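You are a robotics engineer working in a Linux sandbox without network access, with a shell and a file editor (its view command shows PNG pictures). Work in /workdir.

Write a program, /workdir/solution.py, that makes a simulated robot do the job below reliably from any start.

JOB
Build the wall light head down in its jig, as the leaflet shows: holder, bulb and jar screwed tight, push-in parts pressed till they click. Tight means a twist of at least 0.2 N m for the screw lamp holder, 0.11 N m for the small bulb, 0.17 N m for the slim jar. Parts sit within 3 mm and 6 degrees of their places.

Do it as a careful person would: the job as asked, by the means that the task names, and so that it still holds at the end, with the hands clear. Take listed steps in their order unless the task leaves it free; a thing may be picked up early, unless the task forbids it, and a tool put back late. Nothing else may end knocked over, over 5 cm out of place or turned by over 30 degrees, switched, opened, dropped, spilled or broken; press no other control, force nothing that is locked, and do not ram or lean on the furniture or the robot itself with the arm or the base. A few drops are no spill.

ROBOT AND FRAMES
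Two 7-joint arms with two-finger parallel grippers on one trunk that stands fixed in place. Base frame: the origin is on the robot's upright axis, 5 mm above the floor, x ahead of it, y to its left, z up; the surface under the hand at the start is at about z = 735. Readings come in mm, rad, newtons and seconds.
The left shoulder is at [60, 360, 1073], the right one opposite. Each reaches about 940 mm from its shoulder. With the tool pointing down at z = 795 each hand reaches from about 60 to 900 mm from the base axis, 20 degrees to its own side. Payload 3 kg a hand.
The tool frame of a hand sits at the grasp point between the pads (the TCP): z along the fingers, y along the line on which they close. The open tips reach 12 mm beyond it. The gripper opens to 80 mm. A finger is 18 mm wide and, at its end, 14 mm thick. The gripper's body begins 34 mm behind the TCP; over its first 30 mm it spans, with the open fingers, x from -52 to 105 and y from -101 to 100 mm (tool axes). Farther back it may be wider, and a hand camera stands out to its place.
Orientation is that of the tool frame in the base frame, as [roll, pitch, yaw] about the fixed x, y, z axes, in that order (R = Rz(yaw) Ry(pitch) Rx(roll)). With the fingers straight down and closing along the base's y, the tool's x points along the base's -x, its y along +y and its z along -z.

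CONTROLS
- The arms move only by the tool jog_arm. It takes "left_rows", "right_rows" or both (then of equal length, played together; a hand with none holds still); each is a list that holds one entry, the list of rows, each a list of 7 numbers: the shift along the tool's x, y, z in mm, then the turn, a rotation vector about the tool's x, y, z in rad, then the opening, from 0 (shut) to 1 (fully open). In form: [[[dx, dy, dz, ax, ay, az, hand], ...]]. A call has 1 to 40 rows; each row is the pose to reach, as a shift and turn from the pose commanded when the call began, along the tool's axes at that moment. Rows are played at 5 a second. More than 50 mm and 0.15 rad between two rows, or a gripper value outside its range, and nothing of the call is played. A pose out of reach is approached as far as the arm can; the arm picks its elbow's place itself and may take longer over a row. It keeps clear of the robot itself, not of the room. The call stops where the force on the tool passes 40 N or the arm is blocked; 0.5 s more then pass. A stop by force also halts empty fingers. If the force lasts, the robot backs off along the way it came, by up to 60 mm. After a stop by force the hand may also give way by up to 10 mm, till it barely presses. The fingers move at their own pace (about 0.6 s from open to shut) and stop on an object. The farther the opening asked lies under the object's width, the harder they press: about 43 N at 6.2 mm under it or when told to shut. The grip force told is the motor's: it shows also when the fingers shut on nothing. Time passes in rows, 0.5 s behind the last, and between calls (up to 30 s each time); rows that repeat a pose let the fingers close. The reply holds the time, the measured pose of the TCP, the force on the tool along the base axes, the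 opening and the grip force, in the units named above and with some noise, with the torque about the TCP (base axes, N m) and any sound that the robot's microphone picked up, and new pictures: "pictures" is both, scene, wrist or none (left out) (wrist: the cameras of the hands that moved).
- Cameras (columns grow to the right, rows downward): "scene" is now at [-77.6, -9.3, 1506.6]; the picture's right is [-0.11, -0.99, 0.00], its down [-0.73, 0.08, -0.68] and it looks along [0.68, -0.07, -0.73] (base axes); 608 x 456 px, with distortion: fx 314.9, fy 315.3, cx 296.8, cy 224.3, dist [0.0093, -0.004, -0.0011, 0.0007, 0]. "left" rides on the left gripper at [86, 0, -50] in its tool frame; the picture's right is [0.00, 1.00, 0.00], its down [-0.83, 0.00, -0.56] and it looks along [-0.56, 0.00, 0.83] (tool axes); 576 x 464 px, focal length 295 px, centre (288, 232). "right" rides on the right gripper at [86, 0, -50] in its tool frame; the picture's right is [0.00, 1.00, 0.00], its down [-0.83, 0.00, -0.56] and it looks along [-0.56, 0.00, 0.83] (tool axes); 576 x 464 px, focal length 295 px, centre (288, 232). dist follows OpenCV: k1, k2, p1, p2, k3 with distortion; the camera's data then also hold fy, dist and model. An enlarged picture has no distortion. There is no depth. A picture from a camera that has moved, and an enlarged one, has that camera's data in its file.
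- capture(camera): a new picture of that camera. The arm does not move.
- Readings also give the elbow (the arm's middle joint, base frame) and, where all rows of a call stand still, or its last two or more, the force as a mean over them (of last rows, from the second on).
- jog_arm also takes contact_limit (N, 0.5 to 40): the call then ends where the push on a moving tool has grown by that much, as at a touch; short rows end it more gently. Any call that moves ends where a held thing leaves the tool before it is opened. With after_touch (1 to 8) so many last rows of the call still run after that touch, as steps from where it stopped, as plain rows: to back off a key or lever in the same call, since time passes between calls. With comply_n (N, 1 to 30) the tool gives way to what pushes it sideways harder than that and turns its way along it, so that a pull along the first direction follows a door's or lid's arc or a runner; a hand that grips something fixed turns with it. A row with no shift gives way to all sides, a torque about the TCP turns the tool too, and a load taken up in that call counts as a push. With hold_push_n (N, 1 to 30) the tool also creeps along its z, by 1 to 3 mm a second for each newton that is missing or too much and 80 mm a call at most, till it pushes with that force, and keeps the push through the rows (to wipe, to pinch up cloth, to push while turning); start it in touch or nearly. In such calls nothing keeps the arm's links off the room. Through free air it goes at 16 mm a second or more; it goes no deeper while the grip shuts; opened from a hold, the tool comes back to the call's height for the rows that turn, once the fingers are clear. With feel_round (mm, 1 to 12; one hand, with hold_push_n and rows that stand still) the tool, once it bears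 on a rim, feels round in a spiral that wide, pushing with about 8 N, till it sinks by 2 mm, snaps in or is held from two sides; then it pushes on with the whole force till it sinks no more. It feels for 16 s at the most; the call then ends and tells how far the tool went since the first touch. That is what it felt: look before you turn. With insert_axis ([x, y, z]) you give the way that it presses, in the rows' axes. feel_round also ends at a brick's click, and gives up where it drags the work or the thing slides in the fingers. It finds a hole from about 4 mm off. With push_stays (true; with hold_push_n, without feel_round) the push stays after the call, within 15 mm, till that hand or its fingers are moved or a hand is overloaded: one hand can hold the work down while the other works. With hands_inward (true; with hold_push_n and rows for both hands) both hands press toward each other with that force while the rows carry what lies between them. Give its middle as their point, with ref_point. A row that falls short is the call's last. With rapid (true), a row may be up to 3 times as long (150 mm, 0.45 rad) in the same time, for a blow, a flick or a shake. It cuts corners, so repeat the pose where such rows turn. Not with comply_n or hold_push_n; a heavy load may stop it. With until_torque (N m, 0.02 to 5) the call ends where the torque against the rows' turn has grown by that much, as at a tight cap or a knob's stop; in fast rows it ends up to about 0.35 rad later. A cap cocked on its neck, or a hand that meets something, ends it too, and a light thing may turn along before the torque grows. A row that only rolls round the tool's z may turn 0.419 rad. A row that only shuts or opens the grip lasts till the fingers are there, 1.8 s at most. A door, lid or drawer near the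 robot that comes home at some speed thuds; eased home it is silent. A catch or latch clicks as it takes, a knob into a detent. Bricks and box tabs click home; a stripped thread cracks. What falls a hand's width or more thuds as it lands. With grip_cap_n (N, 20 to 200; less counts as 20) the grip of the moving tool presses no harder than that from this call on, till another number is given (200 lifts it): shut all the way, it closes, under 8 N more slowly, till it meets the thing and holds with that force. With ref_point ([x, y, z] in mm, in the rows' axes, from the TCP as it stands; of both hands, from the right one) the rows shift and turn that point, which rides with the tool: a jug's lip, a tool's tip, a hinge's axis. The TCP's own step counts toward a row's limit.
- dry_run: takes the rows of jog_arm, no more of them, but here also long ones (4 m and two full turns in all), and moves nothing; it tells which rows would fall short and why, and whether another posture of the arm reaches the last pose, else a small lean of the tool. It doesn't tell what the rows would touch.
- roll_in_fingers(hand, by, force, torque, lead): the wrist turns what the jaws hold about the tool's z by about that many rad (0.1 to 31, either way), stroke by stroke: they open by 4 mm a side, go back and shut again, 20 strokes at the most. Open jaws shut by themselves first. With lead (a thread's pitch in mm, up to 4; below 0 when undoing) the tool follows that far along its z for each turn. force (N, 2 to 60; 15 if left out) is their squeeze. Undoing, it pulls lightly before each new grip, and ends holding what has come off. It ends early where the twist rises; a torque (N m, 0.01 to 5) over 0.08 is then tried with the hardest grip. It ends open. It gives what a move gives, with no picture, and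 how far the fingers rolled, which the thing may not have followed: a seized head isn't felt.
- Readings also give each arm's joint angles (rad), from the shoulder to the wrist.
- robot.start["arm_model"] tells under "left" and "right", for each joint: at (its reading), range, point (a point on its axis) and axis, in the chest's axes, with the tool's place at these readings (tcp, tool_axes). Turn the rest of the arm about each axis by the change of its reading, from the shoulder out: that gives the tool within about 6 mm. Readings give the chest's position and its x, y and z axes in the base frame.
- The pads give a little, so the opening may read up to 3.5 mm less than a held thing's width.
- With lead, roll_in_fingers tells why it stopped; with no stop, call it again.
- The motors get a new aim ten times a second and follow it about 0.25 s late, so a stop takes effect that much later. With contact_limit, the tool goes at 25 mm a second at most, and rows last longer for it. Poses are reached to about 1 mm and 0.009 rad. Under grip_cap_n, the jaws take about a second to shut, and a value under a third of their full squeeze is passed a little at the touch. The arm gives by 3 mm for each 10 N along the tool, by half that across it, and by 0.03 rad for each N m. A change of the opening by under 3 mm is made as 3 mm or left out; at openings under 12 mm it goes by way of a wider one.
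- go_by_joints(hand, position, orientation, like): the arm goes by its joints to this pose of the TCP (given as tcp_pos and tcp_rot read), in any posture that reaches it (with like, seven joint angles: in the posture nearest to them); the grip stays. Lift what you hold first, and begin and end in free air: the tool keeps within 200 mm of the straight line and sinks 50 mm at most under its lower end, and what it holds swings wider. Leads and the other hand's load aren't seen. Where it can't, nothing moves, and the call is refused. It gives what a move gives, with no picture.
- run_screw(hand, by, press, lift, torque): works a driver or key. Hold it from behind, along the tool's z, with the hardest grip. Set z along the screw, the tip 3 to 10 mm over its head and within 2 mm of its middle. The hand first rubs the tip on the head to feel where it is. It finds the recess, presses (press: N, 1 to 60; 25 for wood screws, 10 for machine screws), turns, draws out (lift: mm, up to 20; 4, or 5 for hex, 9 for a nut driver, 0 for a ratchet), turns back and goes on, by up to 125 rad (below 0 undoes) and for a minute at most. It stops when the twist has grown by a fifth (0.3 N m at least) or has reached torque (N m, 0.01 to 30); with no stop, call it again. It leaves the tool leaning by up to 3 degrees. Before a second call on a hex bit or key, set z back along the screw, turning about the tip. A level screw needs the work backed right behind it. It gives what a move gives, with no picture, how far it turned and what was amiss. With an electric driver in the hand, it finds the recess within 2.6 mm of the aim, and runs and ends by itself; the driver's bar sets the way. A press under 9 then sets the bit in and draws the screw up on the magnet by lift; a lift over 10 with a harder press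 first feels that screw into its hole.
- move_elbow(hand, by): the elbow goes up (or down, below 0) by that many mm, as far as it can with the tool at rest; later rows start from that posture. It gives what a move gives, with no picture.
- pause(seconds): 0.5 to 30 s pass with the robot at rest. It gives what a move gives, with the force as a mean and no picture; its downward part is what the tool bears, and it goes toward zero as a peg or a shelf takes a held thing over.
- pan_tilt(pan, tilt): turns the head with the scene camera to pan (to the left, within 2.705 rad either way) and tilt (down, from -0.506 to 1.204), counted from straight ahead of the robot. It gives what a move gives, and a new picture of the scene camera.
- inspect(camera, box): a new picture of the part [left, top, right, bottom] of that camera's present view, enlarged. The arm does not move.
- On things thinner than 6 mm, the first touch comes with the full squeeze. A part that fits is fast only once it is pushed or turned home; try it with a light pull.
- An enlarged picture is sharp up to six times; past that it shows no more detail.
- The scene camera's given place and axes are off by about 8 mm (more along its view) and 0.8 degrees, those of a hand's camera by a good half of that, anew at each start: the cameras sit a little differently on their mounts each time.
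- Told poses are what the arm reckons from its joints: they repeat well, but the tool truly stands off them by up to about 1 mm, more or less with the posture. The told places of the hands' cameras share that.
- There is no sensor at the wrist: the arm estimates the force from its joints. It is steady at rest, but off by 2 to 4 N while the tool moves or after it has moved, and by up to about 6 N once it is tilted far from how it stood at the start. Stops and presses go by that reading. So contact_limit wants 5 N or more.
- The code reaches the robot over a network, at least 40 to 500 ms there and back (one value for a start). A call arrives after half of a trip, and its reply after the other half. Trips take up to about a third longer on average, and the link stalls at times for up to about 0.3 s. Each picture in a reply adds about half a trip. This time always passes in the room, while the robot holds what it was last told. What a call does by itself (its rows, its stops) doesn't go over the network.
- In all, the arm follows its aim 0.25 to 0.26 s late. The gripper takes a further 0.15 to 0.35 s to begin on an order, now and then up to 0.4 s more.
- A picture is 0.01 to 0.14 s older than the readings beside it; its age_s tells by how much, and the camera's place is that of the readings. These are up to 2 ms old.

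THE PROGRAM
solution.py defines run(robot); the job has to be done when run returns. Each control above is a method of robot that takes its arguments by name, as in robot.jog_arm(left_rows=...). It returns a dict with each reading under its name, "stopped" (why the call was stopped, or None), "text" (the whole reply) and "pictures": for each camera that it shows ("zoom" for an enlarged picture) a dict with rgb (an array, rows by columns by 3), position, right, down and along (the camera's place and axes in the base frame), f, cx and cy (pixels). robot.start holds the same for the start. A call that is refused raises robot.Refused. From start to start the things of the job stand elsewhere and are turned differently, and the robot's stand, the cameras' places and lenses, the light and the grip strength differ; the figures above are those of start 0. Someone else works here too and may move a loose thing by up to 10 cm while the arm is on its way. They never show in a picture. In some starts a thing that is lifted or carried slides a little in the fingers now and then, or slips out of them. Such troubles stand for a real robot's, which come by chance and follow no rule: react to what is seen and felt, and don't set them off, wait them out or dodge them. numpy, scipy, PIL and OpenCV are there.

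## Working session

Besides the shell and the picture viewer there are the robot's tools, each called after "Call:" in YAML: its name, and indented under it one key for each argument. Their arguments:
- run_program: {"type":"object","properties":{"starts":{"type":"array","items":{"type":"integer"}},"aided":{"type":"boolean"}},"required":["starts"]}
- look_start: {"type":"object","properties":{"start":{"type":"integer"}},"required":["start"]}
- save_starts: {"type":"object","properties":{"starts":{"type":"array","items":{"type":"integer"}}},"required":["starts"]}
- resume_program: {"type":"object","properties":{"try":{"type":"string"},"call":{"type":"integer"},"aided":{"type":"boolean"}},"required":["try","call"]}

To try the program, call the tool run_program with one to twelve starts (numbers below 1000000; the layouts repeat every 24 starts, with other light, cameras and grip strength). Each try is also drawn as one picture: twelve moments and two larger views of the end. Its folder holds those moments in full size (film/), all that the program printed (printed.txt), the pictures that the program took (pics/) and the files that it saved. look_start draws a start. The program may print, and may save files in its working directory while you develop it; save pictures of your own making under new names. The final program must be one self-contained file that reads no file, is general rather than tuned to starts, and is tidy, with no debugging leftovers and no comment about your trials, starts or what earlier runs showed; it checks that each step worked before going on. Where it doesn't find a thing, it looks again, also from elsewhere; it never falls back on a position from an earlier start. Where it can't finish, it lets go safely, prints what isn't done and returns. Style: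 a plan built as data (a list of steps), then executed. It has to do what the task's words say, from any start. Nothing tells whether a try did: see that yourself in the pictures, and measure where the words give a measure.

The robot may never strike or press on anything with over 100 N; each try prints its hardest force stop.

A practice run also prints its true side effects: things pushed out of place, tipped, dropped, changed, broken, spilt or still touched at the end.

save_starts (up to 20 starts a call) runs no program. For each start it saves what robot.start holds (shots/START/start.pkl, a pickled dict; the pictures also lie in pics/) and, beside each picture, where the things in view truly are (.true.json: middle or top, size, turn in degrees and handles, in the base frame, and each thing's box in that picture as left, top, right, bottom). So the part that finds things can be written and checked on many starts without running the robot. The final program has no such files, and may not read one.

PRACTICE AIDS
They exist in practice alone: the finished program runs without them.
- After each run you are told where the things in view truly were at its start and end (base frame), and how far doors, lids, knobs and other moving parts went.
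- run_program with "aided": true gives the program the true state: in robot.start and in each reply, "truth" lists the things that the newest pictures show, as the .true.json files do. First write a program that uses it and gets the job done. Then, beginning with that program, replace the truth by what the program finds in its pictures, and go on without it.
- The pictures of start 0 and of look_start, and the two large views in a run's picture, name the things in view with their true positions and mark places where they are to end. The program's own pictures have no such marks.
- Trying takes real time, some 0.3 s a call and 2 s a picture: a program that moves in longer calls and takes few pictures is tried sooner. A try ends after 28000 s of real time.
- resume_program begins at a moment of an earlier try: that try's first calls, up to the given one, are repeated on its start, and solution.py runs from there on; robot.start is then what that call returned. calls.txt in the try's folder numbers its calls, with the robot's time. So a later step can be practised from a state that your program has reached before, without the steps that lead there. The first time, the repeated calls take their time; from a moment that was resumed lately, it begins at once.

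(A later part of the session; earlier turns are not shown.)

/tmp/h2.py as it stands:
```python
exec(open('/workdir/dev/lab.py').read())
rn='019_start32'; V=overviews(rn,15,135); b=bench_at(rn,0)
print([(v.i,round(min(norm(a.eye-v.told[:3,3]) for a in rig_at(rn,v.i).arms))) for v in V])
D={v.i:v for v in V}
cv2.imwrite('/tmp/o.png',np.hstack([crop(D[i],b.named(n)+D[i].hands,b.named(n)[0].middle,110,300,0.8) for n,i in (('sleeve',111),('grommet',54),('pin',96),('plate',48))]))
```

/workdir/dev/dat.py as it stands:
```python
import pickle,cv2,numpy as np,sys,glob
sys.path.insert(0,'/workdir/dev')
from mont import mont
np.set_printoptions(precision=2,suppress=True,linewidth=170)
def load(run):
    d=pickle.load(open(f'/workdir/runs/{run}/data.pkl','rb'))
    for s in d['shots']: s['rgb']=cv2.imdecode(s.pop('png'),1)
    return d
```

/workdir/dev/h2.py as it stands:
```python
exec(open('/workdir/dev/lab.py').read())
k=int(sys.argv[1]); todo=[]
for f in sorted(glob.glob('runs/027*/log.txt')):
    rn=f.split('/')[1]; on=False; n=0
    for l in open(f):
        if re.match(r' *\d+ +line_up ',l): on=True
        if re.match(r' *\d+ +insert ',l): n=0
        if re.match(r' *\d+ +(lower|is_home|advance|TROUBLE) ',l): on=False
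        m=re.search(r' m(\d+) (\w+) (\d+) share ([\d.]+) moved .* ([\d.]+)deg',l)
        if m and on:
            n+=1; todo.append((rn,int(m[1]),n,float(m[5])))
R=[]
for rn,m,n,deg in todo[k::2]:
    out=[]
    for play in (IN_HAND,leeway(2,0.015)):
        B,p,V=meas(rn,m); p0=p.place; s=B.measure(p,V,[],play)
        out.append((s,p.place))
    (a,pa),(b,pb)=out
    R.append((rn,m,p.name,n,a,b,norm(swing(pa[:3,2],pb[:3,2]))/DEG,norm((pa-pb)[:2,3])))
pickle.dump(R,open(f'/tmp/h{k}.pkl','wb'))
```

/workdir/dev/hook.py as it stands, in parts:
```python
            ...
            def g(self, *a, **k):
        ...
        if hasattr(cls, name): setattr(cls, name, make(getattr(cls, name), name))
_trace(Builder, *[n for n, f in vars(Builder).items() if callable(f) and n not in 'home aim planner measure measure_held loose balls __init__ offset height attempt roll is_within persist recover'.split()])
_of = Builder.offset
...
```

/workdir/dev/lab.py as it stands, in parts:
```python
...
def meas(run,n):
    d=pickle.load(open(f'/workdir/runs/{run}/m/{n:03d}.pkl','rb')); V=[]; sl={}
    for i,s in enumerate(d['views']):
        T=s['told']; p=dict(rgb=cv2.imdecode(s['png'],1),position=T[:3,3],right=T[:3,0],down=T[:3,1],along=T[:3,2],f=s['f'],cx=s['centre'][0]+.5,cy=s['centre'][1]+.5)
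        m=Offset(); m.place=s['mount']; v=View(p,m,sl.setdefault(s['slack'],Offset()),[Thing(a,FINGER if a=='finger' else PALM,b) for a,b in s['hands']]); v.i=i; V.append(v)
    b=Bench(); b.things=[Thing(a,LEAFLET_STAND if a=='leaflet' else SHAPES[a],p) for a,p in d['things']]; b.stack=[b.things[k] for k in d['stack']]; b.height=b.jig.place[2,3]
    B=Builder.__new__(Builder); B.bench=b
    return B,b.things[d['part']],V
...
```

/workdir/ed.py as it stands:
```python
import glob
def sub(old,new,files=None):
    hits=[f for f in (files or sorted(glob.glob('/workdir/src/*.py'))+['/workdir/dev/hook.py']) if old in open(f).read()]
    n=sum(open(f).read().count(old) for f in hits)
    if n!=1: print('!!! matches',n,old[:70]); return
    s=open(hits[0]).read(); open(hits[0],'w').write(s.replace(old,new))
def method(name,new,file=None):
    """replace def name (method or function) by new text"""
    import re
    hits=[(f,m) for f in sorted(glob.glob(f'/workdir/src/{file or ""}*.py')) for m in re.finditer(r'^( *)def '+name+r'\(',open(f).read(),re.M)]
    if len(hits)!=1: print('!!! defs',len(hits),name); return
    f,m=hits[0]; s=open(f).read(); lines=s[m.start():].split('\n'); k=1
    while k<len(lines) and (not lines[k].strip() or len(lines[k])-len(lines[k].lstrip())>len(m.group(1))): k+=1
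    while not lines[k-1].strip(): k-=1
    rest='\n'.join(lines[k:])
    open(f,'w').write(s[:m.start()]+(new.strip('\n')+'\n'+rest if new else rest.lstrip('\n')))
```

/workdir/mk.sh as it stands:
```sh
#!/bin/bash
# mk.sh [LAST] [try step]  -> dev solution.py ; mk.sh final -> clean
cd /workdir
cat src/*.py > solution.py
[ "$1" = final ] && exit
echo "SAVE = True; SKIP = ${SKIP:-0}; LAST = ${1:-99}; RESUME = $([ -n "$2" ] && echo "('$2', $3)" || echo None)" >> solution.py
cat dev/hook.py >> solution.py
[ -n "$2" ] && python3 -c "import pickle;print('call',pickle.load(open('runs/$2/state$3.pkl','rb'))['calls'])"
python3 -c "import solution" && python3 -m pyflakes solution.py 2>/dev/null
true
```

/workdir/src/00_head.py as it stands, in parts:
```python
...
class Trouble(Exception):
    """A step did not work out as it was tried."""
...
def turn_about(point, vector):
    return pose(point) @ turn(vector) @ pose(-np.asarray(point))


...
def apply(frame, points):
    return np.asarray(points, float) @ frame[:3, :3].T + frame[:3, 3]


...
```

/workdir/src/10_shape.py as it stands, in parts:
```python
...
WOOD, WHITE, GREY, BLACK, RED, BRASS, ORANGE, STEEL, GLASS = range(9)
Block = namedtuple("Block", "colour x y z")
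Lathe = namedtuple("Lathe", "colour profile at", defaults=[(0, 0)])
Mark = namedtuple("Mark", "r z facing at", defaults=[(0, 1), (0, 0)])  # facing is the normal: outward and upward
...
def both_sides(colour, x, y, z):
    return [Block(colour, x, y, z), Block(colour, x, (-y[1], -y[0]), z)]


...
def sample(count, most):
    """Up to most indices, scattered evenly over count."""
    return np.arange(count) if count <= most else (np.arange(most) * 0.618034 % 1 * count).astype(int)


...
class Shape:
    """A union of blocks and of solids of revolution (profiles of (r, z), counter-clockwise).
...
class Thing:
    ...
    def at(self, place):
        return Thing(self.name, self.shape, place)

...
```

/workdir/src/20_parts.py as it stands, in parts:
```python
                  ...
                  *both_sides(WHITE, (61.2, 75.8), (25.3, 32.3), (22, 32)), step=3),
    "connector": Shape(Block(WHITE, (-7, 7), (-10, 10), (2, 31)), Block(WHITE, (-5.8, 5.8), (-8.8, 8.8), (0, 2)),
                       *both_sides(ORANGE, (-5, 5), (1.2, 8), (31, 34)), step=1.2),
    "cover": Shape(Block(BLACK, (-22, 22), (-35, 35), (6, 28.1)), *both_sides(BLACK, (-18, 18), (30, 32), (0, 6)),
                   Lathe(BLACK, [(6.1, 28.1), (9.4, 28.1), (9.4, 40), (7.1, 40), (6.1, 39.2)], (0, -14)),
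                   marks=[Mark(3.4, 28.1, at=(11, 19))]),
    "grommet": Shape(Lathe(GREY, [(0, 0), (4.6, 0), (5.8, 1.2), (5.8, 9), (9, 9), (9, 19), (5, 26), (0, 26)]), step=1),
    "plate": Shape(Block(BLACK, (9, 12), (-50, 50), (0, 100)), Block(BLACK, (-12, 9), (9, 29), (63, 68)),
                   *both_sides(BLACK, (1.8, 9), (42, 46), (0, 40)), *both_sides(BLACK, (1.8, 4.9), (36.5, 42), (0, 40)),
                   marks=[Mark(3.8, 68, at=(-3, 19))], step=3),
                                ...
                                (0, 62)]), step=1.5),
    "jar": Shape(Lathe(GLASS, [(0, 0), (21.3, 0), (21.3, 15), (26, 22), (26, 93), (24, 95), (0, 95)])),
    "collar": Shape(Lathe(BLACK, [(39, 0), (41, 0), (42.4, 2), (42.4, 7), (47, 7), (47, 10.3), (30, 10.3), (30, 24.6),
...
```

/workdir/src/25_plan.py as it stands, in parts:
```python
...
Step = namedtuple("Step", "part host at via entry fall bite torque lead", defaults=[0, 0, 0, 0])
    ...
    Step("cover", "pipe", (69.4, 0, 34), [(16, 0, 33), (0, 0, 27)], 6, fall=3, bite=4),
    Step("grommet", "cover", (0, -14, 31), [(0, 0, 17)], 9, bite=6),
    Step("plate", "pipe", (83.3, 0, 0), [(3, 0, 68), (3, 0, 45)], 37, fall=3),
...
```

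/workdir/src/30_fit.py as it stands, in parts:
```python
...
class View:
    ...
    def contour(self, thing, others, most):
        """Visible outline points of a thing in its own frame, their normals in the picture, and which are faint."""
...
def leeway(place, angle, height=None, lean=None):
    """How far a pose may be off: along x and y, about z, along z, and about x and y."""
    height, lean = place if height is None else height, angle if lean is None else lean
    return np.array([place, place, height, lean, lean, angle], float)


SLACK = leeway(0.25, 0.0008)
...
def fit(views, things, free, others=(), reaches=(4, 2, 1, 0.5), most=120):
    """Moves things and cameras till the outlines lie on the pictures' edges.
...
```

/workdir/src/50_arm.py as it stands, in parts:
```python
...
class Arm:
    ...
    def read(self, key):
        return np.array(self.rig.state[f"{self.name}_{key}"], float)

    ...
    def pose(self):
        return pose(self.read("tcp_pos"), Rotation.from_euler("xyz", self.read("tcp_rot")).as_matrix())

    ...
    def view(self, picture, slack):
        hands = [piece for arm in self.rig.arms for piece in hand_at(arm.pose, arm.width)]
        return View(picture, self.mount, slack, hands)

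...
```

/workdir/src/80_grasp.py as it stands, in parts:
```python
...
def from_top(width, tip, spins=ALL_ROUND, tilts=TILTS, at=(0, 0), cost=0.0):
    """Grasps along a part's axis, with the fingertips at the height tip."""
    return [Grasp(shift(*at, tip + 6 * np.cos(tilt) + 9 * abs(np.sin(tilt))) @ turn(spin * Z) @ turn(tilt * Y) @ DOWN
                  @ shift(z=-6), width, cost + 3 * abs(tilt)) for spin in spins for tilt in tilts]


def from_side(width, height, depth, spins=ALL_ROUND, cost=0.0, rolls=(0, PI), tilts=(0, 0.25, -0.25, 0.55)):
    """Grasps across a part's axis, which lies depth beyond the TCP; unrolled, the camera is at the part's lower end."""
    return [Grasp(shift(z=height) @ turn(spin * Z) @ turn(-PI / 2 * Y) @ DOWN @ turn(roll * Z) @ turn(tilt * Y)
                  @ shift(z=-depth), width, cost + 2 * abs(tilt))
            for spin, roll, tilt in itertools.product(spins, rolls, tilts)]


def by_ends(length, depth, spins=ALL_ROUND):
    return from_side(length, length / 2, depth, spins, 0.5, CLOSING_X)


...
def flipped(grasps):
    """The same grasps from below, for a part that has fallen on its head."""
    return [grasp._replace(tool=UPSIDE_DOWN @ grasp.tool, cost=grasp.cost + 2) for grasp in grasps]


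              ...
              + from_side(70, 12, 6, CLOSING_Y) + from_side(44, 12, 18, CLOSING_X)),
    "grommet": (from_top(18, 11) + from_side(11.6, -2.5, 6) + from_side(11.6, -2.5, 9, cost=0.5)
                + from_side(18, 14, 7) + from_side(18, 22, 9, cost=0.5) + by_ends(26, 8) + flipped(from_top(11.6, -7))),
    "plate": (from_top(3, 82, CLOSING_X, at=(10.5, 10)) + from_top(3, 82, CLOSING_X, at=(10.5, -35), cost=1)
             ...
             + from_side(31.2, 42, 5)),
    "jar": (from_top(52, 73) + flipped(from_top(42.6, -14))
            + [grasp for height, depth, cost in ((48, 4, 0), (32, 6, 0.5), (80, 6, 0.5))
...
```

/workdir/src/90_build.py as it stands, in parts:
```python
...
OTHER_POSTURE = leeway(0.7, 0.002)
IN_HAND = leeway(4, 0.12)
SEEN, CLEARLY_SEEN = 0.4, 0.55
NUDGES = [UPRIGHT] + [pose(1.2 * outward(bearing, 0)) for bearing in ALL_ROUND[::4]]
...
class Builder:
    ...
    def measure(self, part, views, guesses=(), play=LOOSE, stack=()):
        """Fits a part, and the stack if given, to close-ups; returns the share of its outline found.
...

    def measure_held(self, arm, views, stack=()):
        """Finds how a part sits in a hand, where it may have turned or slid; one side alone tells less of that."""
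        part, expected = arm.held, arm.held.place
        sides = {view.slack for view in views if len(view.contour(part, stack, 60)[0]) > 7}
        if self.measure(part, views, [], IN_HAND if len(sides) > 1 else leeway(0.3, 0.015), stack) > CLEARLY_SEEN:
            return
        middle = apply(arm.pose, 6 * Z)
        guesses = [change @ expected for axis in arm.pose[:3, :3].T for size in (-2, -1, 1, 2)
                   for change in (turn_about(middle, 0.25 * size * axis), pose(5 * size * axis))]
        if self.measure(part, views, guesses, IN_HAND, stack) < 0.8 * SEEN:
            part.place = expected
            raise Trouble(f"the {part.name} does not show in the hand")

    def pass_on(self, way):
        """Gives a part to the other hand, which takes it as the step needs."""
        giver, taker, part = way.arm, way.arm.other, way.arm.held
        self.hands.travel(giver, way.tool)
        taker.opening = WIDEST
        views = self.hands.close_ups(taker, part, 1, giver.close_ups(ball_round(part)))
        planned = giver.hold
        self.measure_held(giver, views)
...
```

```bash
cd /workdir && cat > dev/g1.py <<'E'
exec(open('/workdir/dev/lab.py').read())
name=sys.argv[1]
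def grommet(r0,r1,z1,z2,r2,z3,r3,z4,rm):
    return Shape(Lathe(GREY, [(0, 0), (r0, 0), (r1, z1), (r1, z2), (r2, z2), (r2, z3), (r3, z4), (0, z4)]), marks=[Mark(rm,z4)] if rm else [], step=1)
def connector(a,b,z1,z2,c,lx,y0,y1,z3):
    return Shape(Block(WHITE, (-a, a), (-b, b), (z1, z2)), Block(WHITE, (c-a, a-c), (c-b, b-c), (0, z1)), *both_sides(ORANGE, (-lx, lx), (y0, y1), (z2, z3)), step=1.2)
def pin(r0,r1,z1,z2,r2,z3,r3,z4):
    return Shape(Lathe(WHITE, [(0, 0), (r0, 0), (r1, z1), (r1, z2), (r2, z2), (r2, z3), (r3, z4), (0, z4)]), step=1)
old,x={'grommet':([4.6,5.8,1.2,9,9,19,5,26,0],[4.4,5.5,1.2,10,9,19,5.5,26,3.2]),'connector':([7,10,2,31,1.2,5,1.2,8,34],)*2,'pin':([1.8,3,1.2,15,7,27,6,28],)*2}[name]
todo=[(f.split('/')[1],int(m[0])) for f in sorted(glob.glob('runs/02[67]*/log.txt')) for m in re.findall(r' m(\d+) '+name+r' ([34]) share 0\.[5-9]',open(f).read())]
todo=[todo[k] for k in sample(len(todo),30)]
D=[meas(*t) for t in todo]
def score(x,reaches=(1.2,0.8,0.6),keep=False):
    sh=globals()[name](*x); out=[]
    for B,p,V in D:
        p.shape=sh; g=p.at(p.place)
        for v in V: v.slack.place=pose()
        out+=fit(V,[g],{**{v.slack: SLACK if v.slack is V[-1].slack else OTHER_POSTURE for v in V},g:leeway(2,0.03)},[t for t in B.bench.things if t is not p],reaches)
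        if keep: p.place=g.place
    return np.mean(out)
print('old',score(old,(5,3.5,2.5,1.7,1.2,0.8,0.6)))
x=np.array(x,float); print('new',score(x,(5,3.5,2.5,1.7,1.2,0.8,0.6),True))
for d in (0.4,0.2,0.1):
    best=score(x,keep=True)
    for k in range(len(x)):
        for s in (d,-d):
            moved=False
            while True:
                y=x.copy(); y[k]+=s; b=score(y)
                if b<=best+0.001: break
                x,best,moved=y,b,True
            if moved: break
    print(d,x.round(2),round(best,3),flush=True)
E
time (timeout 560 python3 dev/g1.py grommet > /tmp/g1 2>&1 & timeout 560 python3 dev/g1.py connector > /tmp/g2 2>&1; wait); cat /tmp/g1 /tmp/g2
```

```text
old 0.6879443296807987
new 0.7612799879967576
0.4 [ 4.4  5.5  0.8 10.   9.  20.2  5.1 26.   2.8] 0.839
0.2 [ 4.4  5.5  0.8 10.   9.  20.2  5.1 26.   2.8] 0.839
0.1 [ 4.4  5.5  0.9  9.9  9.  20.   4.9 26.1  2.8] 0.844
old 0.744617741442572
new 0.744617741442572
0.4 [ 7.  10.   2.  31.   1.2  5.4  1.2  8.  34. ] 0.765
0.2 [ 7.  10.   2.  31.   1.4  5.6  1.4  8.2 33.8] 0.789
0.1 [ 7.  10.1  2.  31.   1.4  5.6  1.3  8.2 33.8] 0.795
real	0m55.947s
user	1m46.049s
sys	0m0.187s
```

```bash
cd /workdir && python3 - <<'E'
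exec(open('ed.py').read())
sub("""    "grommet": Shape(Lathe(GREY, [(0, 0), (4.6, 0), (5.8, 1.2), (5.8, 9), (9, 9), (9, 19), (5, 26), (0, 26)]), step=1),
""","""    "grommet": Shape(Lathe(GREY, [(0, 0), (4.4, 0), (5.5, 0.9), (5.5, 10), (9, 10), (9, 20), (5, 26), (0, 26)]),
                     marks=[Mark(2.8, 26)], step=1),
""")
sub("""Block(WHITE, (-5.8, 5.8), (-8.8, 8.8), (0, 2)),
                       *both_sides(ORANGE, (-5, 5), (1.2, 8), (31, 34)), step=1.2),""","""Block(WHITE, (-5.6, 5.6), (-8.6, 8.6), (0, 2)),
                       *both_sides(ORANGE, (-5.6, 5.6), (1.3, 8.2), (31, 33.8)), step=1.2),""")
sub("""Step("grommet", "cover", (0, -14, 31), [(0, 0, 17)], 9, bite=6)""","""Step("grommet", "cover", (0, -14, 30), [(0, 0, 18)], 10, bite=6)""")
sub("""(from_top(18, 11) + from_side(11.6, -2.5, 6) + from_side(11.6, -2.5, 9, cost=0.5)
                + from_side(18, 14, 7) + from_side(18, 22, 9, cost=0.5) + by_ends(26, 8) + flipped(from_top(11.6, -7))),""","""(from_top(18, 12) + from_side(11, -2, 6) + from_side(11, -2, 9, cost=0.5)
                + from_side(18, 15, 7) + from_side(18, 22, 9, cost=0.5) + by_ends(26, 8) + flipped(from_top(11, -7))),""")
E
cat > dev/g2.py <<'E'
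exec(open('/workdir/dev/lab.py').read())
_S=Shape; 
class Rec:
    def __init__(s,*solids,marks=(),step=2.0): s.a=(solids,marks,step)
G=dict(globals(),Shape=Rec); exec(open('/workdir/src/20_parts.py').read(),G)
def build(name,D,keys=None):
    solids,marks,step=G['SHAPES'][name].a
    def f(ax,v):
        k=(ax,round(abs(v),2))
        if v==0: return 0
        if keys is not None: keys.setdefault(k)
        return v+np.sign(v)*D.get(k,0)
    S=[Block(s.colour,*[tuple(f(ax,v) for v in r) for ax,r in zip('xyz',s[1:])]) if isinstance(s,Block) else Lathe(s.colour,[(f('r',r),f('z',z)) for r,z in s.profile],(f('X',s.at[0]),f('Y',s.at[1]))) for s in solids]
    return Shape(*S,marks=[Mark(f('r',m.r),f('z',m.z),m.facing,(f('X',m.at[0]),f('Y',m.at[1]))) for m in marks],step=step)
for name in sys.argv[1:]:
    todo=[(f.split('/')[1],int(m[0])) for f in sorted(glob.glob('runs/02[67]*/log.txt')) if 'start83' not in f for m in re.findall(r' m(\d+) '+name+r' ([34]) share 0\.[4-9]',open(f).read())]
    todo=[todo[k] for k in sample(len(todo),30)]
    M=[meas(*t) for t in todo]
    def score(D,reaches=(1.2,0.8,0.6),keep=False):
        sh=build(name,D); out=[]
        for B,p,V in M:
            p.shape=sh; g=p.at(p.place)
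            for v in V: v.slack.place=pose()
            out+=fit(V,[g],{**{v.slack: SLACK if v.slack is V[-1].slack else OTHER_POSTURE for v in V},g:leeway(2,0.03)},[t for t in B.bench.things if t is not p],reaches)
            if keep: p.place=g.place
        return np.mean(out)
    D={}; keys={}; build(name,D,keys); s0=score(D,(5,3.5,2.5,1.7,1.2,0.8,0.6),True); gain={}
    for d in (0.7,0.3,0.15):
        best=score(D,keep=True)
        for k in keys:
            for s in (d,-d):
                moved=False
                for _ in range(4):
                    E={**D,k:D.get(k,0)+s}; b=score(E)
                    if not b>best+0.002: break
                    gain[k]=gain.get(k,0)+b-best; D,best,moved=E,b,True
                if moved: break
    print(name,round(s0,3),round(best,3),', '.join(f'{k[0]}{k[1]:g}->{k[1]+v:.2f} ({1000*gain[k]:.0f})' for k,v in D.items()),flush=True)
E
time (timeout 570 python3 dev/g2.py connector pin holder jar sleeve lid hood > /tmp/g1 2>&1 & timeout 570 python3 dev/g2.py plate cover bulb collar spacer disc > /tmp/g2 2>&1; wait); cat /tmp/g1 /tmp/g2
```

```text
connector 0.802 0.801 z2->1.70 (5), x5.6->5.75 (2)
pin 0.772 0.785 z15->15.40 (20), z1.2->1.35 (3), z28->28.15 (2)
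holder 0.855 0.871 r6.7->6.00 (4), z1.5->0.80 (5), z13.85->14.15 (3), r7.3->7.15 (2)
jar 0.58 0.625 r21.3->22.00 (11), z15->16.30 (8), z93->91.85 (8), r24->23.30 (7), z95->94.30 (6), r26->26.15 (4)
sleeve 0.86 0.901 r15.3->14.60 (30), r14.2->13.90 (4), z0.1->0.25 (3)
lid 0.831 0.855 r22.9->23.60 (5), z3.6->2.90 (6), z15->14.70 (9)
hood 0.862 0.864 z24->23.30 (2)
plate 0.796 0.844 x1.8->1.25 (17), X3->3.70 (2), x9->8.85 (16), x12->12.15 (9), y50->49.85 (17), z63->62.70 (3), z40->39.70 (2)
cover 0.751 0.808 y32->30.60 (29), r6.1->5.40 (6), r7.1->6.40 (2), x22->22.30 (20)
bulb 0.77 0.798 z5->4.30 (12), z48->47.30 (4), r6.2->6.90 (4), r3->3.30 (3), r11.5->11.80 (7)
collar 0.699 0.721 r39->41.80 (21), r41->41.70 (3)
spacer 0.827 0.834 r6.8->6.50 (6), z44->43.70 (10)
disc 0.854 0.866 r6.8->6.10 (5), r5.6->5.30 (4), r40.5->40.35 (3), z20->19.85 (4)
real	6m22.941s
user	11m59.489s
sys	0m0.239s
```

```bash
cd /workdir && python3 - <<'E'
exec(open('ed.py').read())
sub("[(0, 0), (21.3, 0), (21.3, 15), (26, 22), (26, 93), (24, 95), (0, 95)]","[(0, 0), (22, 0), (22, 16), (26, 22), (26, 92), (23.3, 94.5), (0, 94.5)]")
sub("flipped(from_top(42.6, -14))","flipped(from_top(44, -14))")
sub("(-18, 18), (30, 32), (0, 6))","(-18, 18), (29, 31), (0, 6))")
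sub("*both_sides(BLACK, (1.8, 9), (42, 46), (0, 40)), *both_sides(BLACK, (1.8, 4.9),","*both_sides(BLACK, (1.4, 9), (42, 46), (0, 40)), *both_sides(BLACK, (1.4, 4.9),")
sub("IN_HAND = leeway(4, 0.12)\n","UNMOVED, UNTURNED, SLID = leeway(0.3, 0.015), leeway(2, 0.015), leeway(4, 0.12)  # a part in the fingers\n")
method("measure_held",'''
    def measure_held(self, arm, views, stack=()):
        """Finds how a part sits in a hand; it counts as turned only where views from two sides clearly show that."""
        part, expected = arm.held, arm.held.place

        def share_with(play):
            share, part.place = self.measure(part, views, [], play), expected
            return share

        sides = {view.slack for view in views if len(view.contour(part, stack, 60)[0]) > 7}
        play = UNMOVED if len(sides) < 2 else SLID if share_with(SLID) > 1.05 * share_with(UNTURNED) else UNTURNED
        if self.measure(part, views, [], play, stack) > CLEARLY_SEEN:
            return
        middle = apply(arm.pose, 6 * Z)
        guesses = [change @ expected for axis in arm.pose[:3, :3].T for size in (-2, -1, 1, 2)
                   for change in (turn_about(middle, 0.25 * size * axis), pose(5 * size * axis))]
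        if self.measure(part, views, guesses, SLID, stack) < 0.8 * SEEN:
            part.place = expected
            raise Trouble(f"the {part.name} does not show in the hand")
''')
E
grep -n IN_HAND src/*.py dev/hook.py; sed -i 's/IN_HAND/SLID/' dev/h[123].py; ./mk.sh; awk 'length>120' src/*.py;  (python3 dev/h2.py 0 & python3 dev/h2.py 1; wait); python3 -c "
import pickle,numpy as np
R=pickle.load(open('/tmp/h0.pkl','rb'))+pickle.load(open('/tmp/h1.pkl','rb'))
for n in dict.fromkeys(r[2] for r in R):
    A=np.array([r[4:] for r in R if r[2]==n]); t=A[:,0]<=1.05*A[:,1]
    print(n,len(A),'tight',t.sum(),'dtilt',np.percentile(A[t,2],[50,90,100]).round(1),'dfoot',np.percentile(A[t,3],[50,90,100]).round(2),'share',np.percentile(A[:,:2].max(1),[0,50]).round(2))
for r in R:
    if r[6]>2.5: print(r[:4],np.round(r[4:],2))
"; grep -h "grip.* 0 -> " runs/02*/log.txt | awk '{w=$6; if (w>40 && w<46) print w}' | sort | uniq -c
```

```text
hood 16 tight 16 dtilt [0. 0. 0.] dfoot [0. 0. 0.] share [0.69 0.84]
disc 32 tight 32 dtilt [0.  0.  0.1] dfoot [0.01 0.22 0.23] share [0.78 0.85]
spacer 16 tight 16 dtilt [0.1 0.1 0.1] dfoot [0.19 0.29 0.34] share [0.73 0.8 ]
lid 16 tight 16 dtilt [0.  0.2 0.2] dfoot [0.06 0.33 0.52] share [0.82 0.83]
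holder 16 tight 16 dtilt [0.  0.1 0.1] dfoot [0.07 0.18 0.2 ] share [0.78 0.84]
sleeve 16 tight 16 dtilt [0.  0.1 0.1] dfoot [0.05 0.09 0.1 ] share [0.87 0.89]
pipe 24 tight 24 dtilt [0. 0. 0.] dfoot [0.   0.   0.01] share [0.78 0.81]
connector 43 tight 40 dtilt [0.  2.  7.7] dfoot [0.01 0.98 2.78] share [0.62 0.79]
cover 24 tight 24 dtilt [0. 0. 0.] dfoot [0.   0.01 0.02] share [0.71 0.79]
grommet 19 tight 19 dtilt [0.2 0.6 0.7] dfoot [0.01 0.09 0.13] share [0.82 0.86]
plate 24 tight 24 dtilt [0. 0. 0.] dfoot [0.   0.01 0.03] share [0.73 0.81]
pin 18 tight 18 dtilt [0.2 1.2 3.8] dfoot [0.05 0.43 0.76] share [0.65 0.8 ]
bulb 16 tight 16 dtilt [0.  0.1 0.2] dfoot [0.01 0.1  0.12] share [0.69 0.74]
jar 30 tight 26 dtilt [0.2 1.  1.2] dfoot [0.21 1.35 1.83] share [0.53 0.63]
collar 16 tight 16 dtilt [0.  0.1 0.1] dfoot [0.04 0.12 0.18] share [0.72 0.8 ]
('027_start101', 55, 'connector', 1) [0.71 0.76 5.94 2.17]
('027_start97', 48, 'connector', 1) [0.69 0.76 7.65 2.78]
('027_start97', 50, 'connector', 3) [0.58 0.75 3.88 2.2 ]
('027_start99', 56, 'connector', 1) [0.85 0.88 2.97 1.24]
('027_start99', 60, 'connector', 1) [0.81 0.56 8.73 3.99]
('027_start101', 56, 'connector', 2) [0.78 0.7  7.95 3.27]
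('027_start97', 49, 'connector', 2) [0.8  0.69 6.83 2.39]
('027_start98', 93, 'pin', 2) [0.65 0.64 3.79 0.74]
```

Call:
run_program:
  starts: [105,106,108,109,110,112,114,117]

```text
start 105: the program ran to its end; ended at 2413 s after 1278 calls; force stops 0; side effects: none; picture: runs/028_start105/film.png
truly, at the start (base frame, mm): lamp jig middle [585.0, 42.0, 796.0], turned 16.0 degrees; cone hood middle [616.0, 367.0, 831.0], turned -84.0 degrees; centring disc middle [701.0, 239.0, 766.0], turned -19.0 degrees; centring disc middle [536.0, 213.0, 766.0], turned -84.0 degrees; spacer tube middle [406.0, 330.0, 778.0], turned -172.0 degrees; drilled lid middle [486.0, 382.0, 764.0], turned -84.0 degrees; sealing sleeve middle [432.0, 270.0, 767.0], turned -20.0 degrees; bracket pipe middle [725.0, -316.0, 811.0], turned -72.0 degrees; wall plate middle [571.0, -398.0, 806.0], turned -89.0 degrees; screw lamp holder middle [383.0, 365.0, 770.0], turned -37.0 degrees; small bulb middle [357.0, 205.0, 759.0], turned 174.0 degrees; slim jar middle [663.0, -445.0, 780.0], turned -89.0 degrees; trim collar middle [563.0, -222.0, 769.0], turned -89.0 degrees; lever connector middle [500.0, -292.0, 763.0], turned -51.0 degrees; lever connector middle [646.0, -152.0, 760.0], turned 100.0 degrees; bracket cover middle [574.0, -328.0, 776.0], turned -89.0 degrees
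truly, at the end (base frame, mm): lamp jig middle [585.0, 42.0, 796.0], turned 16.0 degrees; cone hood middle [576.0, 39.0, 840.0], turned -73.0 degrees; centring disc middle [576.0, 40.0, 827.0], turned -38.0 degrees; centring disc middle [576.0, 39.0, 891.0], turned -99.0 degrees; drilled lid middle [576.0, 39.0, 908.0], turned -113.0 degrees; bracket pipe middle [599.0, 46.0, 872.0], turned 17.0 degrees; wall plate middle [656.0, 64.0, 866.0], turned 18.0 degrees; slim jar middle [576.0, 39.0, 952.0], turned 33.0 degrees; trim collar middle [577.0, 39.0, 933.0], turned -88.0 degrees; lever connector middle [646.0, 45.0, 856.0], turned -163.0 degrees; bracket cover middle [642.0, 60.0, 871.0], turned 17.0 degrees; cable bush middle [647.0, 46.0, 894.0], turned -73.0 degrees; locking peg middle [647.0, 81.0, 884.0], turned -174.0 degrees; lamp body board middle [589.0, -299.0, 762.0], turned -89.0 degrees; lamp stack board middle [540.0, 297.0, 772.0], turned -84.0 degrees
The wall light is built.
step 16 t 2413 cpu 559 MB 407

start 106: the program ran to its end; ended at 2282 s after 1296 calls; force stops 0; side effects: none; picture: runs/028_start106/film.png
truly, at the start (base frame, mm): lamp jig middle [541.0, 83.0, 788.0], turned 86.0 degrees; cone hood middle [600.0, 431.0, 823.0], turned -83.0 degrees; centring disc middle [659.0, 279.0, 758.0], turned -47.0 degrees; centring disc middle [516.0, 254.0, 758.0], turned 3.0 degrees; spacer tube middle [519.0, 338.0, 770.0], turned 162.0 degrees; drilled lid middle [464.0, 482.0, 755.0], turned 67.0 degrees; sealing sleeve middle [436.0, 398.0, 759.0], turned -145.0 degrees; bracket pipe middle [730.0, -210.0, 803.0], turned 37.0 degrees; wall plate middle [576.0, -317.0, 798.0], turned -87.0 degrees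; screw lamp holder middle [353.0, 418.0, 758.0], turned -175.0 degrees; small bulb middle [372.0, 313.0, 763.0], turned -133.0 degrees; slim jar middle [715.0, -349.0, 773.0], turned -19.0 degrees; trim collar middle [562.0, -132.0, 760.0], turned -3.0 degrees; lever connector middle [429.0, -275.0, 746.0], turned 96.0 degrees; lever connector middle [415.0, -124.0, 749.0], turned -168.0 degrees; bracket cover middle [558.0, -243.0, 768.0], turned 164.0 degrees
truly, at the end (base frame, mm): lamp jig middle [541.0, 83.0, 788.0], turned 86.0 degrees; cone hood middle [540.0, 73.0, 832.0], turned -94.0 degrees; centring disc middle [541.0, 73.0, 819.0], turned -78.0 degrees; centring disc middle [541.0, 73.0, 883.0], turned -8.0 degrees; spacer tube middle [541.0, 73.0, 851.0], turned 151.0 degrees; drilled lid middle [541.0, 73.0, 900.0], turned -4.0 degrees; bracket pipe middle [542.0, 97.0, 864.0], turned 88.0 degrees; wall plate middle [545.0, 157.0, 858.0], turned 87.0 degrees; slim jar middle [540.0, 73.0, 944.0], turned 18.0 degrees; trim collar middle [541.0, 73.0, 925.0], turned 43.0 degrees; bracket cover middle [544.0, 142.0, 863.0], turned 87.0 degrees; cable bush middle [558.0, 142.0, 886.0], turned -158.0 degrees; lamp stack board middle [528.0, 362.0, 763.0], turned -84.0 degrees; lamp body board middle [594.0, -218.0, 753.0], turned -87.0 degrees
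The wall light is built.
step 16 t 2282 cpu 540 MB 414

start 108: the program ran to its end; ended at 2117 s after 1240 calls; force stops 0; side effects: none; picture: runs/028_start108/film.png
truly, at the start (base frame, mm): lamp jig middle [706.0, -31.0, 780.0], turned 108.0 degrees; cone hood middle [711.0, 347.0, 815.0], turned -87.0 degrees; centring disc middle [739.0, 204.0, 750.0], turned -87.0 degrees; centring disc middle [627.0, 154.0, 750.0], turned -45.0 degrees; spacer tube middle [605.0, 313.0, 762.0], turned -115.0 degrees; drilled lid middle [485.0, 377.0, 748.0], turned -160.0 degrees; sealing sleeve middle [616.0, 260.0, 751.0], turned 178.0 degrees; bracket pipe middle [822.0, -275.0, 792.0], turned 92.0 degrees; wall plate middle [618.0, -407.0, 790.0], turned -89.0 degrees; screw lamp holder middle [502.0, 221.0, 754.0], turned 47.0 degrees; small bulb middle [519.0, 169.0, 756.0], turned 6.0 degrees; slim jar middle [771.0, -456.0, 763.0], turned -34.0 degrees; trim collar middle [613.0, -210.0, 753.0], turned 105.0 degrees; lever connector middle [473.0, -340.0, 743.0], turned -179.0 degrees; lever connector middle [697.0, -389.0, 747.0], turned -32.0 degrees; bracket cover middle [595.0, -332.0, 760.0], turned -78.0 degrees
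truly, at the end (base frame, mm): lamp jig middle [706.0, -31.0, 780.0], turned 108.0 degrees; cone hood middle [709.0, -41.0, 824.0], turned -163.0 degrees; centring disc middle [709.0, -41.0, 875.0], turned -109.0 degrees; centring disc middle [709.0, -40.0, 811.0], turned -53.0 degrees; spacer tube middle [709.0, -41.0, 843.0], turned -50.0 degrees; drilled lid middle [709.0, -41.0, 893.0], turned -161.0 degrees; sealing sleeve middle [709.0, -41.0, 899.0], turned 173.0 degrees; bracket pipe middle [702.0, -18.0, 856.0], turned 109.0 degrees; wall plate middle [683.0, 38.0, 851.0], turned 109.0 degrees; screw lamp holder middle [709.0, -41.0, 907.0], turned 93.0 degrees; small bulb middle [709.0, -41.0, 937.0], turned 64.0 degrees; slim jar middle [709.0, -41.0, 936.0], turned 128.0 degrees; trim collar middle [709.0, -41.0, 917.0], turned 114.0 degrees; bracket cover middle [687.0, 25.0, 855.0], turned 109.0 degrees; cable bush middle [700.0, 29.0, 878.0], turned -63.0 degrees; locking peg middle [665.0, 29.0, 869.0], turned 75.0 degrees
The wall light is built.
step 16 t 2117 cpu 475 MB 410

start 109: the program ran to its end; ended at 1786 s after 1195 calls; force stops 0; side effects: none; picture: runs/028_start109/film.png
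truly, at the start (base frame, mm): lamp jig middle [508.0, 70.0, 792.0], turned 137.0 degrees; cone hood middle [604.0, 396.0, 827.0], turned -88.0 degrees; centring disc middle [692.0, 244.0, 760.0], turned -162.0 degrees; centring disc middle [515.0, 248.0, 762.0], turned -88.0 degrees; spacer tube middle [516.0, 333.0, 774.0], turned -118.0 degrees; drilled lid middle [450.0, 474.0, 757.0], turned -19.0 degrees; sealing sleeve middle [385.0, 319.0, 763.0], turned 114.0 degrees; bracket pipe middle [711.0, -209.0, 807.0], turned -147.0 degrees; wall plate middle [526.0, -357.0, 802.0], turned -88.0 degrees; screw lamp holder middle [384.0, 428.0, 765.0], turned 56.0 degrees; small bulb middle [402.0, 201.0, 767.0], turned -126.0 degrees; slim jar middle [691.0, -374.0, 778.0], turned -134.0 degrees; trim collar middle [501.0, -113.0, 762.0], turned 91.0 degrees; lever connector middle [595.0, -166.0, 759.0], turned -23.0 degrees; lever connector middle [392.0, -333.0, 759.0], turned 172.0 degrees; bracket cover middle [529.0, -287.0, 772.0], turned -88.0 degrees
truly, at the end (base frame, mm): lamp jig middle [508.0, 70.0, 792.0], turned 137.0 degrees; cone hood middle [516.0, 63.0, 836.0], turned -136.0 degrees; centring disc middle [516.0, 63.0, 887.0], turned 180.0 degrees; centring disc middle [516.0, 63.0, 823.0], turned -116.0 degrees; spacer tube middle [516.0, 63.0, 855.0], turned -148.0 degrees; drilled lid middle [516.0, 63.0, 904.0], turned -173.0 degrees; bracket pipe middle [498.0, 79.0, 868.0], turned 137.0 degrees; wall plate middle [455.0, 120.0, 862.0], turned 137.0 degrees; screw lamp holder middle [516.0, 63.0, 918.0], turned -141.0 degrees; small bulb middle [516.0, 63.0, 949.0], turned -27.0 degrees; slim jar middle [516.0, 63.0, 947.0], turned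 27.0 degrees; trim collar middle [516.0, 63.0, 928.0], turned 93.0 degrees; lever connector middle [456.0, 98.0, 852.0], turned -43.0 degrees; bracket cover middle [465.0, 110.0, 867.0], turned 137.0 degrees; cable bush middle [475.0, 120.0, 890.0], turned -70.0 degrees; locking peg middle [444.0, 103.0, 880.0], turned 74.0 degrees
The wall light is built.
step 16 t 1786 cpu 469 MB 418

start 110: the program ran to its end; ended at 2252 s after 1729 calls; force stops 3, the hardest at 52 N; side effects: none; picture: runs/028_start110/film.png
truly, at the start (base frame, mm): lamp jig middle [554.0, -101.0, 795.0], turned -42.0 degrees; cone hood middle [692.0, 265.0, 830.0], turned -94.0 degrees; centring disc middle [784.0, 79.0, 761.0], turned -70.0 degrees; centring disc middle [658.0, 122.0, 765.0], turned 155.0 degrees; spacer tube middle [572.0, 226.0, 777.0], turned -94.0 degrees; drilled lid middle [567.0, 302.0, 762.0], turned -94.0 degrees; sealing sleeve middle [520.0, 221.0, 766.0], turned 91.0 degrees; bracket pipe middle [795.0, -394.0, 801.0], turned -95.0 degrees; wall plate middle [557.0, -479.0, 805.0], turned -91.0 degrees; screw lamp holder middle [492.0, 302.0, 773.0], turned -94.0 degrees; small bulb middle [461.0, 114.0, 770.0], turned 94.0 degrees; slim jar middle [687.0, -474.0, 802.0], turned -91.0 degrees; trim collar middle [556.0, -303.0, 767.0], turned -91.0 degrees; lever connector middle [428.0, -376.0, 762.0], turned -177.0 degrees; lever connector middle [493.0, -526.0, 757.0], turned -90.0 degrees; bracket cover middle [524.0, -412.0, 775.0], turned 103.0 degrees
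truly, at the end (base frame, mm): lamp jig middle [619.0, -69.0, 795.0], turned -43.0 degrees; cone hood middle [707.0, 222.0, 845.0], turned -78.0 degrees; centring disc middle [792.0, 72.0, 761.0], turned -63.0 degrees; centring disc middle [665.0, 114.0, 765.0], turned 154.0 degrees; spacer tube middle [581.0, 220.0, 777.0], turned -95.0 degrees; drilled lid middle [577.0, 295.0, 762.0], turned -95.0 degrees; sealing sleeve middle [529.0, 215.0, 766.0], turned 90.0 degrees; bracket pipe middle [795.0, -394.0, 801.0], turned -95.0 degrees; wall plate middle [557.0, -479.0, 805.0], turned -91.0 degrees; screw lamp holder middle [502.0, 297.0, 773.0], turned -95.0 degrees; small bulb middle [471.0, 102.0, 770.0], turned 22.0 degrees; slim jar middle [687.0, -474.0, 802.0], turned -91.0 degrees; trim collar middle [556.0, -303.0, 767.0], turned -91.0 degrees; lever connector middle [428.0, -376.0, 762.0], turned -177.0 degrees; lever connector middle [493.0, -526.0, 757.0], turned -90.0 degrees; bracket cover middle [524.0, -412.0, 775.0], turned 103.0 degrees
Stopped, as the hood did not find its seat. Not done: hood, disc, spacer, disc, lid, holder, sleeve, pipe, connector, connector, cover, grommet, plate, pin, bulb, jar, collar.
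step 0 t 2251 cpu 429 MB 420

start 112: the program ran to its end; ended at 1988 s after 1333 calls; force stops 0; side effects: none; picture: runs/028_start112/film.png
truly, at the start (base frame, mm): lamp jig middle [486.0, -99.0, 787.0], turned -126.0 degrees; cone hood middle [608.0, 213.0, 822.0], turned -97.0 degrees; centring disc middle [643.0, 74.0, 757.0], turned -15.0 degrees; centring disc middle [497.0, 81.0, 757.0], turned -97.0 degrees; spacer tube middle [515.0, 193.0, 769.0], turned 31.0 degrees; drilled lid middle [487.0, 289.0, 755.0], turned -65.0 degrees; sealing sleeve middle [437.0, 218.0, 758.0], turned -62.0 degrees; bracket pipe middle [592.0, -332.0, 802.0], turned 173.0 degrees; wall plate middle [415.0, -519.0, 797.0], turned -97.0 degrees; screw lamp holder middle [415.0, 294.0, 760.0], turned -38.0 degrees; small bulb middle [401.0, 136.0, 763.0], turned 75.0 degrees; slim jar middle [597.0, -530.0, 772.0], turned 74.0 degrees; trim collar middle [413.0, -304.0, 760.0], turned -136.0 degrees; lever connector middle [311.0, -260.0, 750.0], turned 89.0 degrees; lever connector middle [358.0, -447.0, 754.0], turned 2.0 degrees; bracket cover middle [429.0, -450.0, 767.0], turned -97.0 degrees
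truly, at the end (base frame, mm): lamp jig middle [486.0, -99.0, 787.0], turned -126.0 degrees; cone hood middle [492.0, -91.0, 831.0], turned -128.0 degrees; centring disc middle [492.0, -91.0, 818.0], turned -44.0 degrees; bracket pipe middle [478.0, -110.0, 863.0], turned -126.0 degrees; wall plate middle [442.0, -159.0, 858.0], turned -126.0 degrees; slim jar middle [492.0, -91.0, 943.0], turned 158.0 degrees; trim collar middle [492.0, -91.0, 924.0], turned -118.0 degrees; bracket cover middle [451.0, -147.0, 862.0], turned -126.0 degrees; cable bush middle [440.0, -139.0, 885.0], turned 80.0 degrees; locking peg middle [460.0, -167.0, 875.0], turned 43.0 degrees; lamp body board middle [447.0, -424.0, 753.0], turned -97.0 degrees; lamp stack board middle [519.0, 162.0, 763.0], turned -97.0 degrees
The wall light is built.
step 16 t 1988 cpu 508 MB 402

start 114: the program ran to its end; ended at 2423 s after 1390 calls; force stops 0; side effects: none; picture: runs/028_start114/film.png
truly, at the start (base frame, mm): lamp jig middle [671.0, -67.0, 798.0], turned -116.0 degrees; cone hood middle [761.0, 313.0, 833.0], turned -98.0 degrees; centring disc middle [790.0, 133.0, 768.0], turned -100.0 degrees; centring disc middle [648.0, 182.0, 768.0], turned -98.0 degrees; spacer tube middle [668.0, 297.0, 780.0], turned -61.0 degrees; drilled lid middle [640.0, 358.0, 766.0], turned -98.0 degrees; sealing sleeve middle [542.0, 285.0, 769.0], turned 16.0 degrees; bracket pipe middle [779.0, -312.0, 813.0], turned -55.0 degrees; wall plate middle [611.0, -430.0, 808.0], turned -95.0 degrees; screw lamp holder middle [544.0, 374.0, 772.0], turned -92.0 degrees; small bulb middle [520.0, 172.0, 774.0], turned 123.0 degrees; slim jar middle [751.0, -466.0,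 784.0], turned -156.0 degrees; trim collar middle [621.0, -254.0, 771.0], turned -95.0 degrees; lever connector middle [463.0, -348.0, 759.0], turned 168.0 degrees; lever connector middle [509.0, -191.0, 765.0], turned 81.0 degrees; bracket cover middle [622.0, -360.0, 778.0], turned -95.0 degrees
truly, at the end (base frame, mm): lamp jig middle [671.0, -67.0, 798.0], turned -116.0 degrees; cone hood middle [675.0, -58.0, 842.0], turned -117.0 degrees; centring disc middle [675.0, -58.0, 893.0], turned -129.0 degrees; centring disc middle [675.0, -57.0, 829.0], turned -112.0 degrees; spacer tube middle [675.0, -58.0, 861.0], turned 174.0 degrees; drilled lid middle [675.0, -58.0, 911.0], turned -140.0 degrees; sealing sleeve middle [675.0, -58.0, 917.0], turned 42.0 degrees; bracket pipe middle [665.0, -79.0, 874.0], turned -115.0 degrees; wall plate middle [640.0, -134.0, 869.0], turned -115.0 degrees; slim jar middle [675.0, -58.0, 954.0], turned 16.0 degrees; trim collar middle [675.0, -58.0, 935.0], turned -73.0 degrees; bracket cover middle [646.0, -121.0, 873.0], turned -115.0 degrees; cable bush middle [633.0, -115.0, 896.0], turned 69.0 degrees; locking peg middle [659.0, -139.0, 887.0], turned -142.0 degrees; lamp stack board middle [671.0, 263.0, 774.0], turned -98.0 degrees; lamp body board middle [639.0, -334.0, 764.0], turned -95.0 degrees
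The wall light is built.
step 16 t 2423 cpu 514 MB 412

start 117: the program ran to its end; ended at 2032 s after 1257 calls; force stops 0; side effects: none; picture: runs/028_start117/film.png
truly, at the start (base frame, mm): lamp jig middle [653.0, -46.0, 784.0], turned -174.0 degrees; cone hood middle [764.0, 356.0, 819.0], turned -96.0 degrees; centring disc middle [817.0, 142.0, 752.0], turned -144.0 degrees; centring disc middle [656.0, 221.0, 754.0], turned -96.0 degrees; spacer tube middle [562.0, 378.0, 766.0], turned 126.0 degrees; drilled lid middle [638.0, 452.0, 749.0], turned -84.0 degrees; sealing sleeve middle [584.0, 313.0, 755.0], turned -43.0 degrees; bracket pipe middle [802.0, -282.0, 796.0], turned -4.0 degrees; wall plate middle [589.0, -381.0, 794.0], turned -96.0 degrees; screw lamp holder middle [528.0, 258.0, 757.0], turned -85.0 degrees; small bulb middle [523.0, 194.0, 759.0], turned -159.0 degrees; slim jar middle [719.0, -385.0, 791.0], turned -96.0 degrees; trim collar middle [601.0, -205.0, 756.0], turned -96.0 degrees; lever connector middle [531.0, -284.0, 751.0], turned -40.0 degrees; lever connector middle [471.0, -208.0, 751.0], turned -166.0 degrees; bracket cover middle [460.0, -396.0, 759.0], turned -23.0 degrees
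truly, at the end (base frame, mm): lamp jig middle [653.0, -46.0, 784.0], turned -174.0 degrees; cone hood middle [663.0, -45.0, 828.0], turned -175.0 degrees; centring disc middle [663.0, -45.0, 879.0], turned -141.0 degrees; centring disc middle [663.0, -45.0, 815.0], turned -129.0 degrees; spacer tube middle [663.0, -46.0, 847.0], turned 39.0 degrees; drilled lid middle [663.0, -45.0, 896.0], turned -89.0 degrees; sealing sleeve middle [663.0, -45.0, 903.0], turned -56.0 degrees; bracket pipe middle [639.0, -48.0, 860.0], turned -173.0 degrees; wall plate middle [580.0, -55.0, 854.0], turned -173.0 degrees; screw lamp holder middle [663.0, -45.0, 910.0], turned 114.0 degrees; small bulb middle [663.0, -45.0, 941.0], turned 69.0 degrees; slim jar middle [663.0, -45.0, 939.0], turned -177.0 degrees; trim collar middle [663.0, -45.0, 920.0], turned -92.0 degrees; bracket cover middle [594.0, -53.0, 859.0], turned -173.0 degrees; cable bush middle [593.0, -40.0, 882.0], turned 86.0 degrees; lamp stack board middle [677.0, 301.0, 759.0], turned -95.0 degrees
The wall light is built.
step 16 t 2032 cpu 456 MB 409
```

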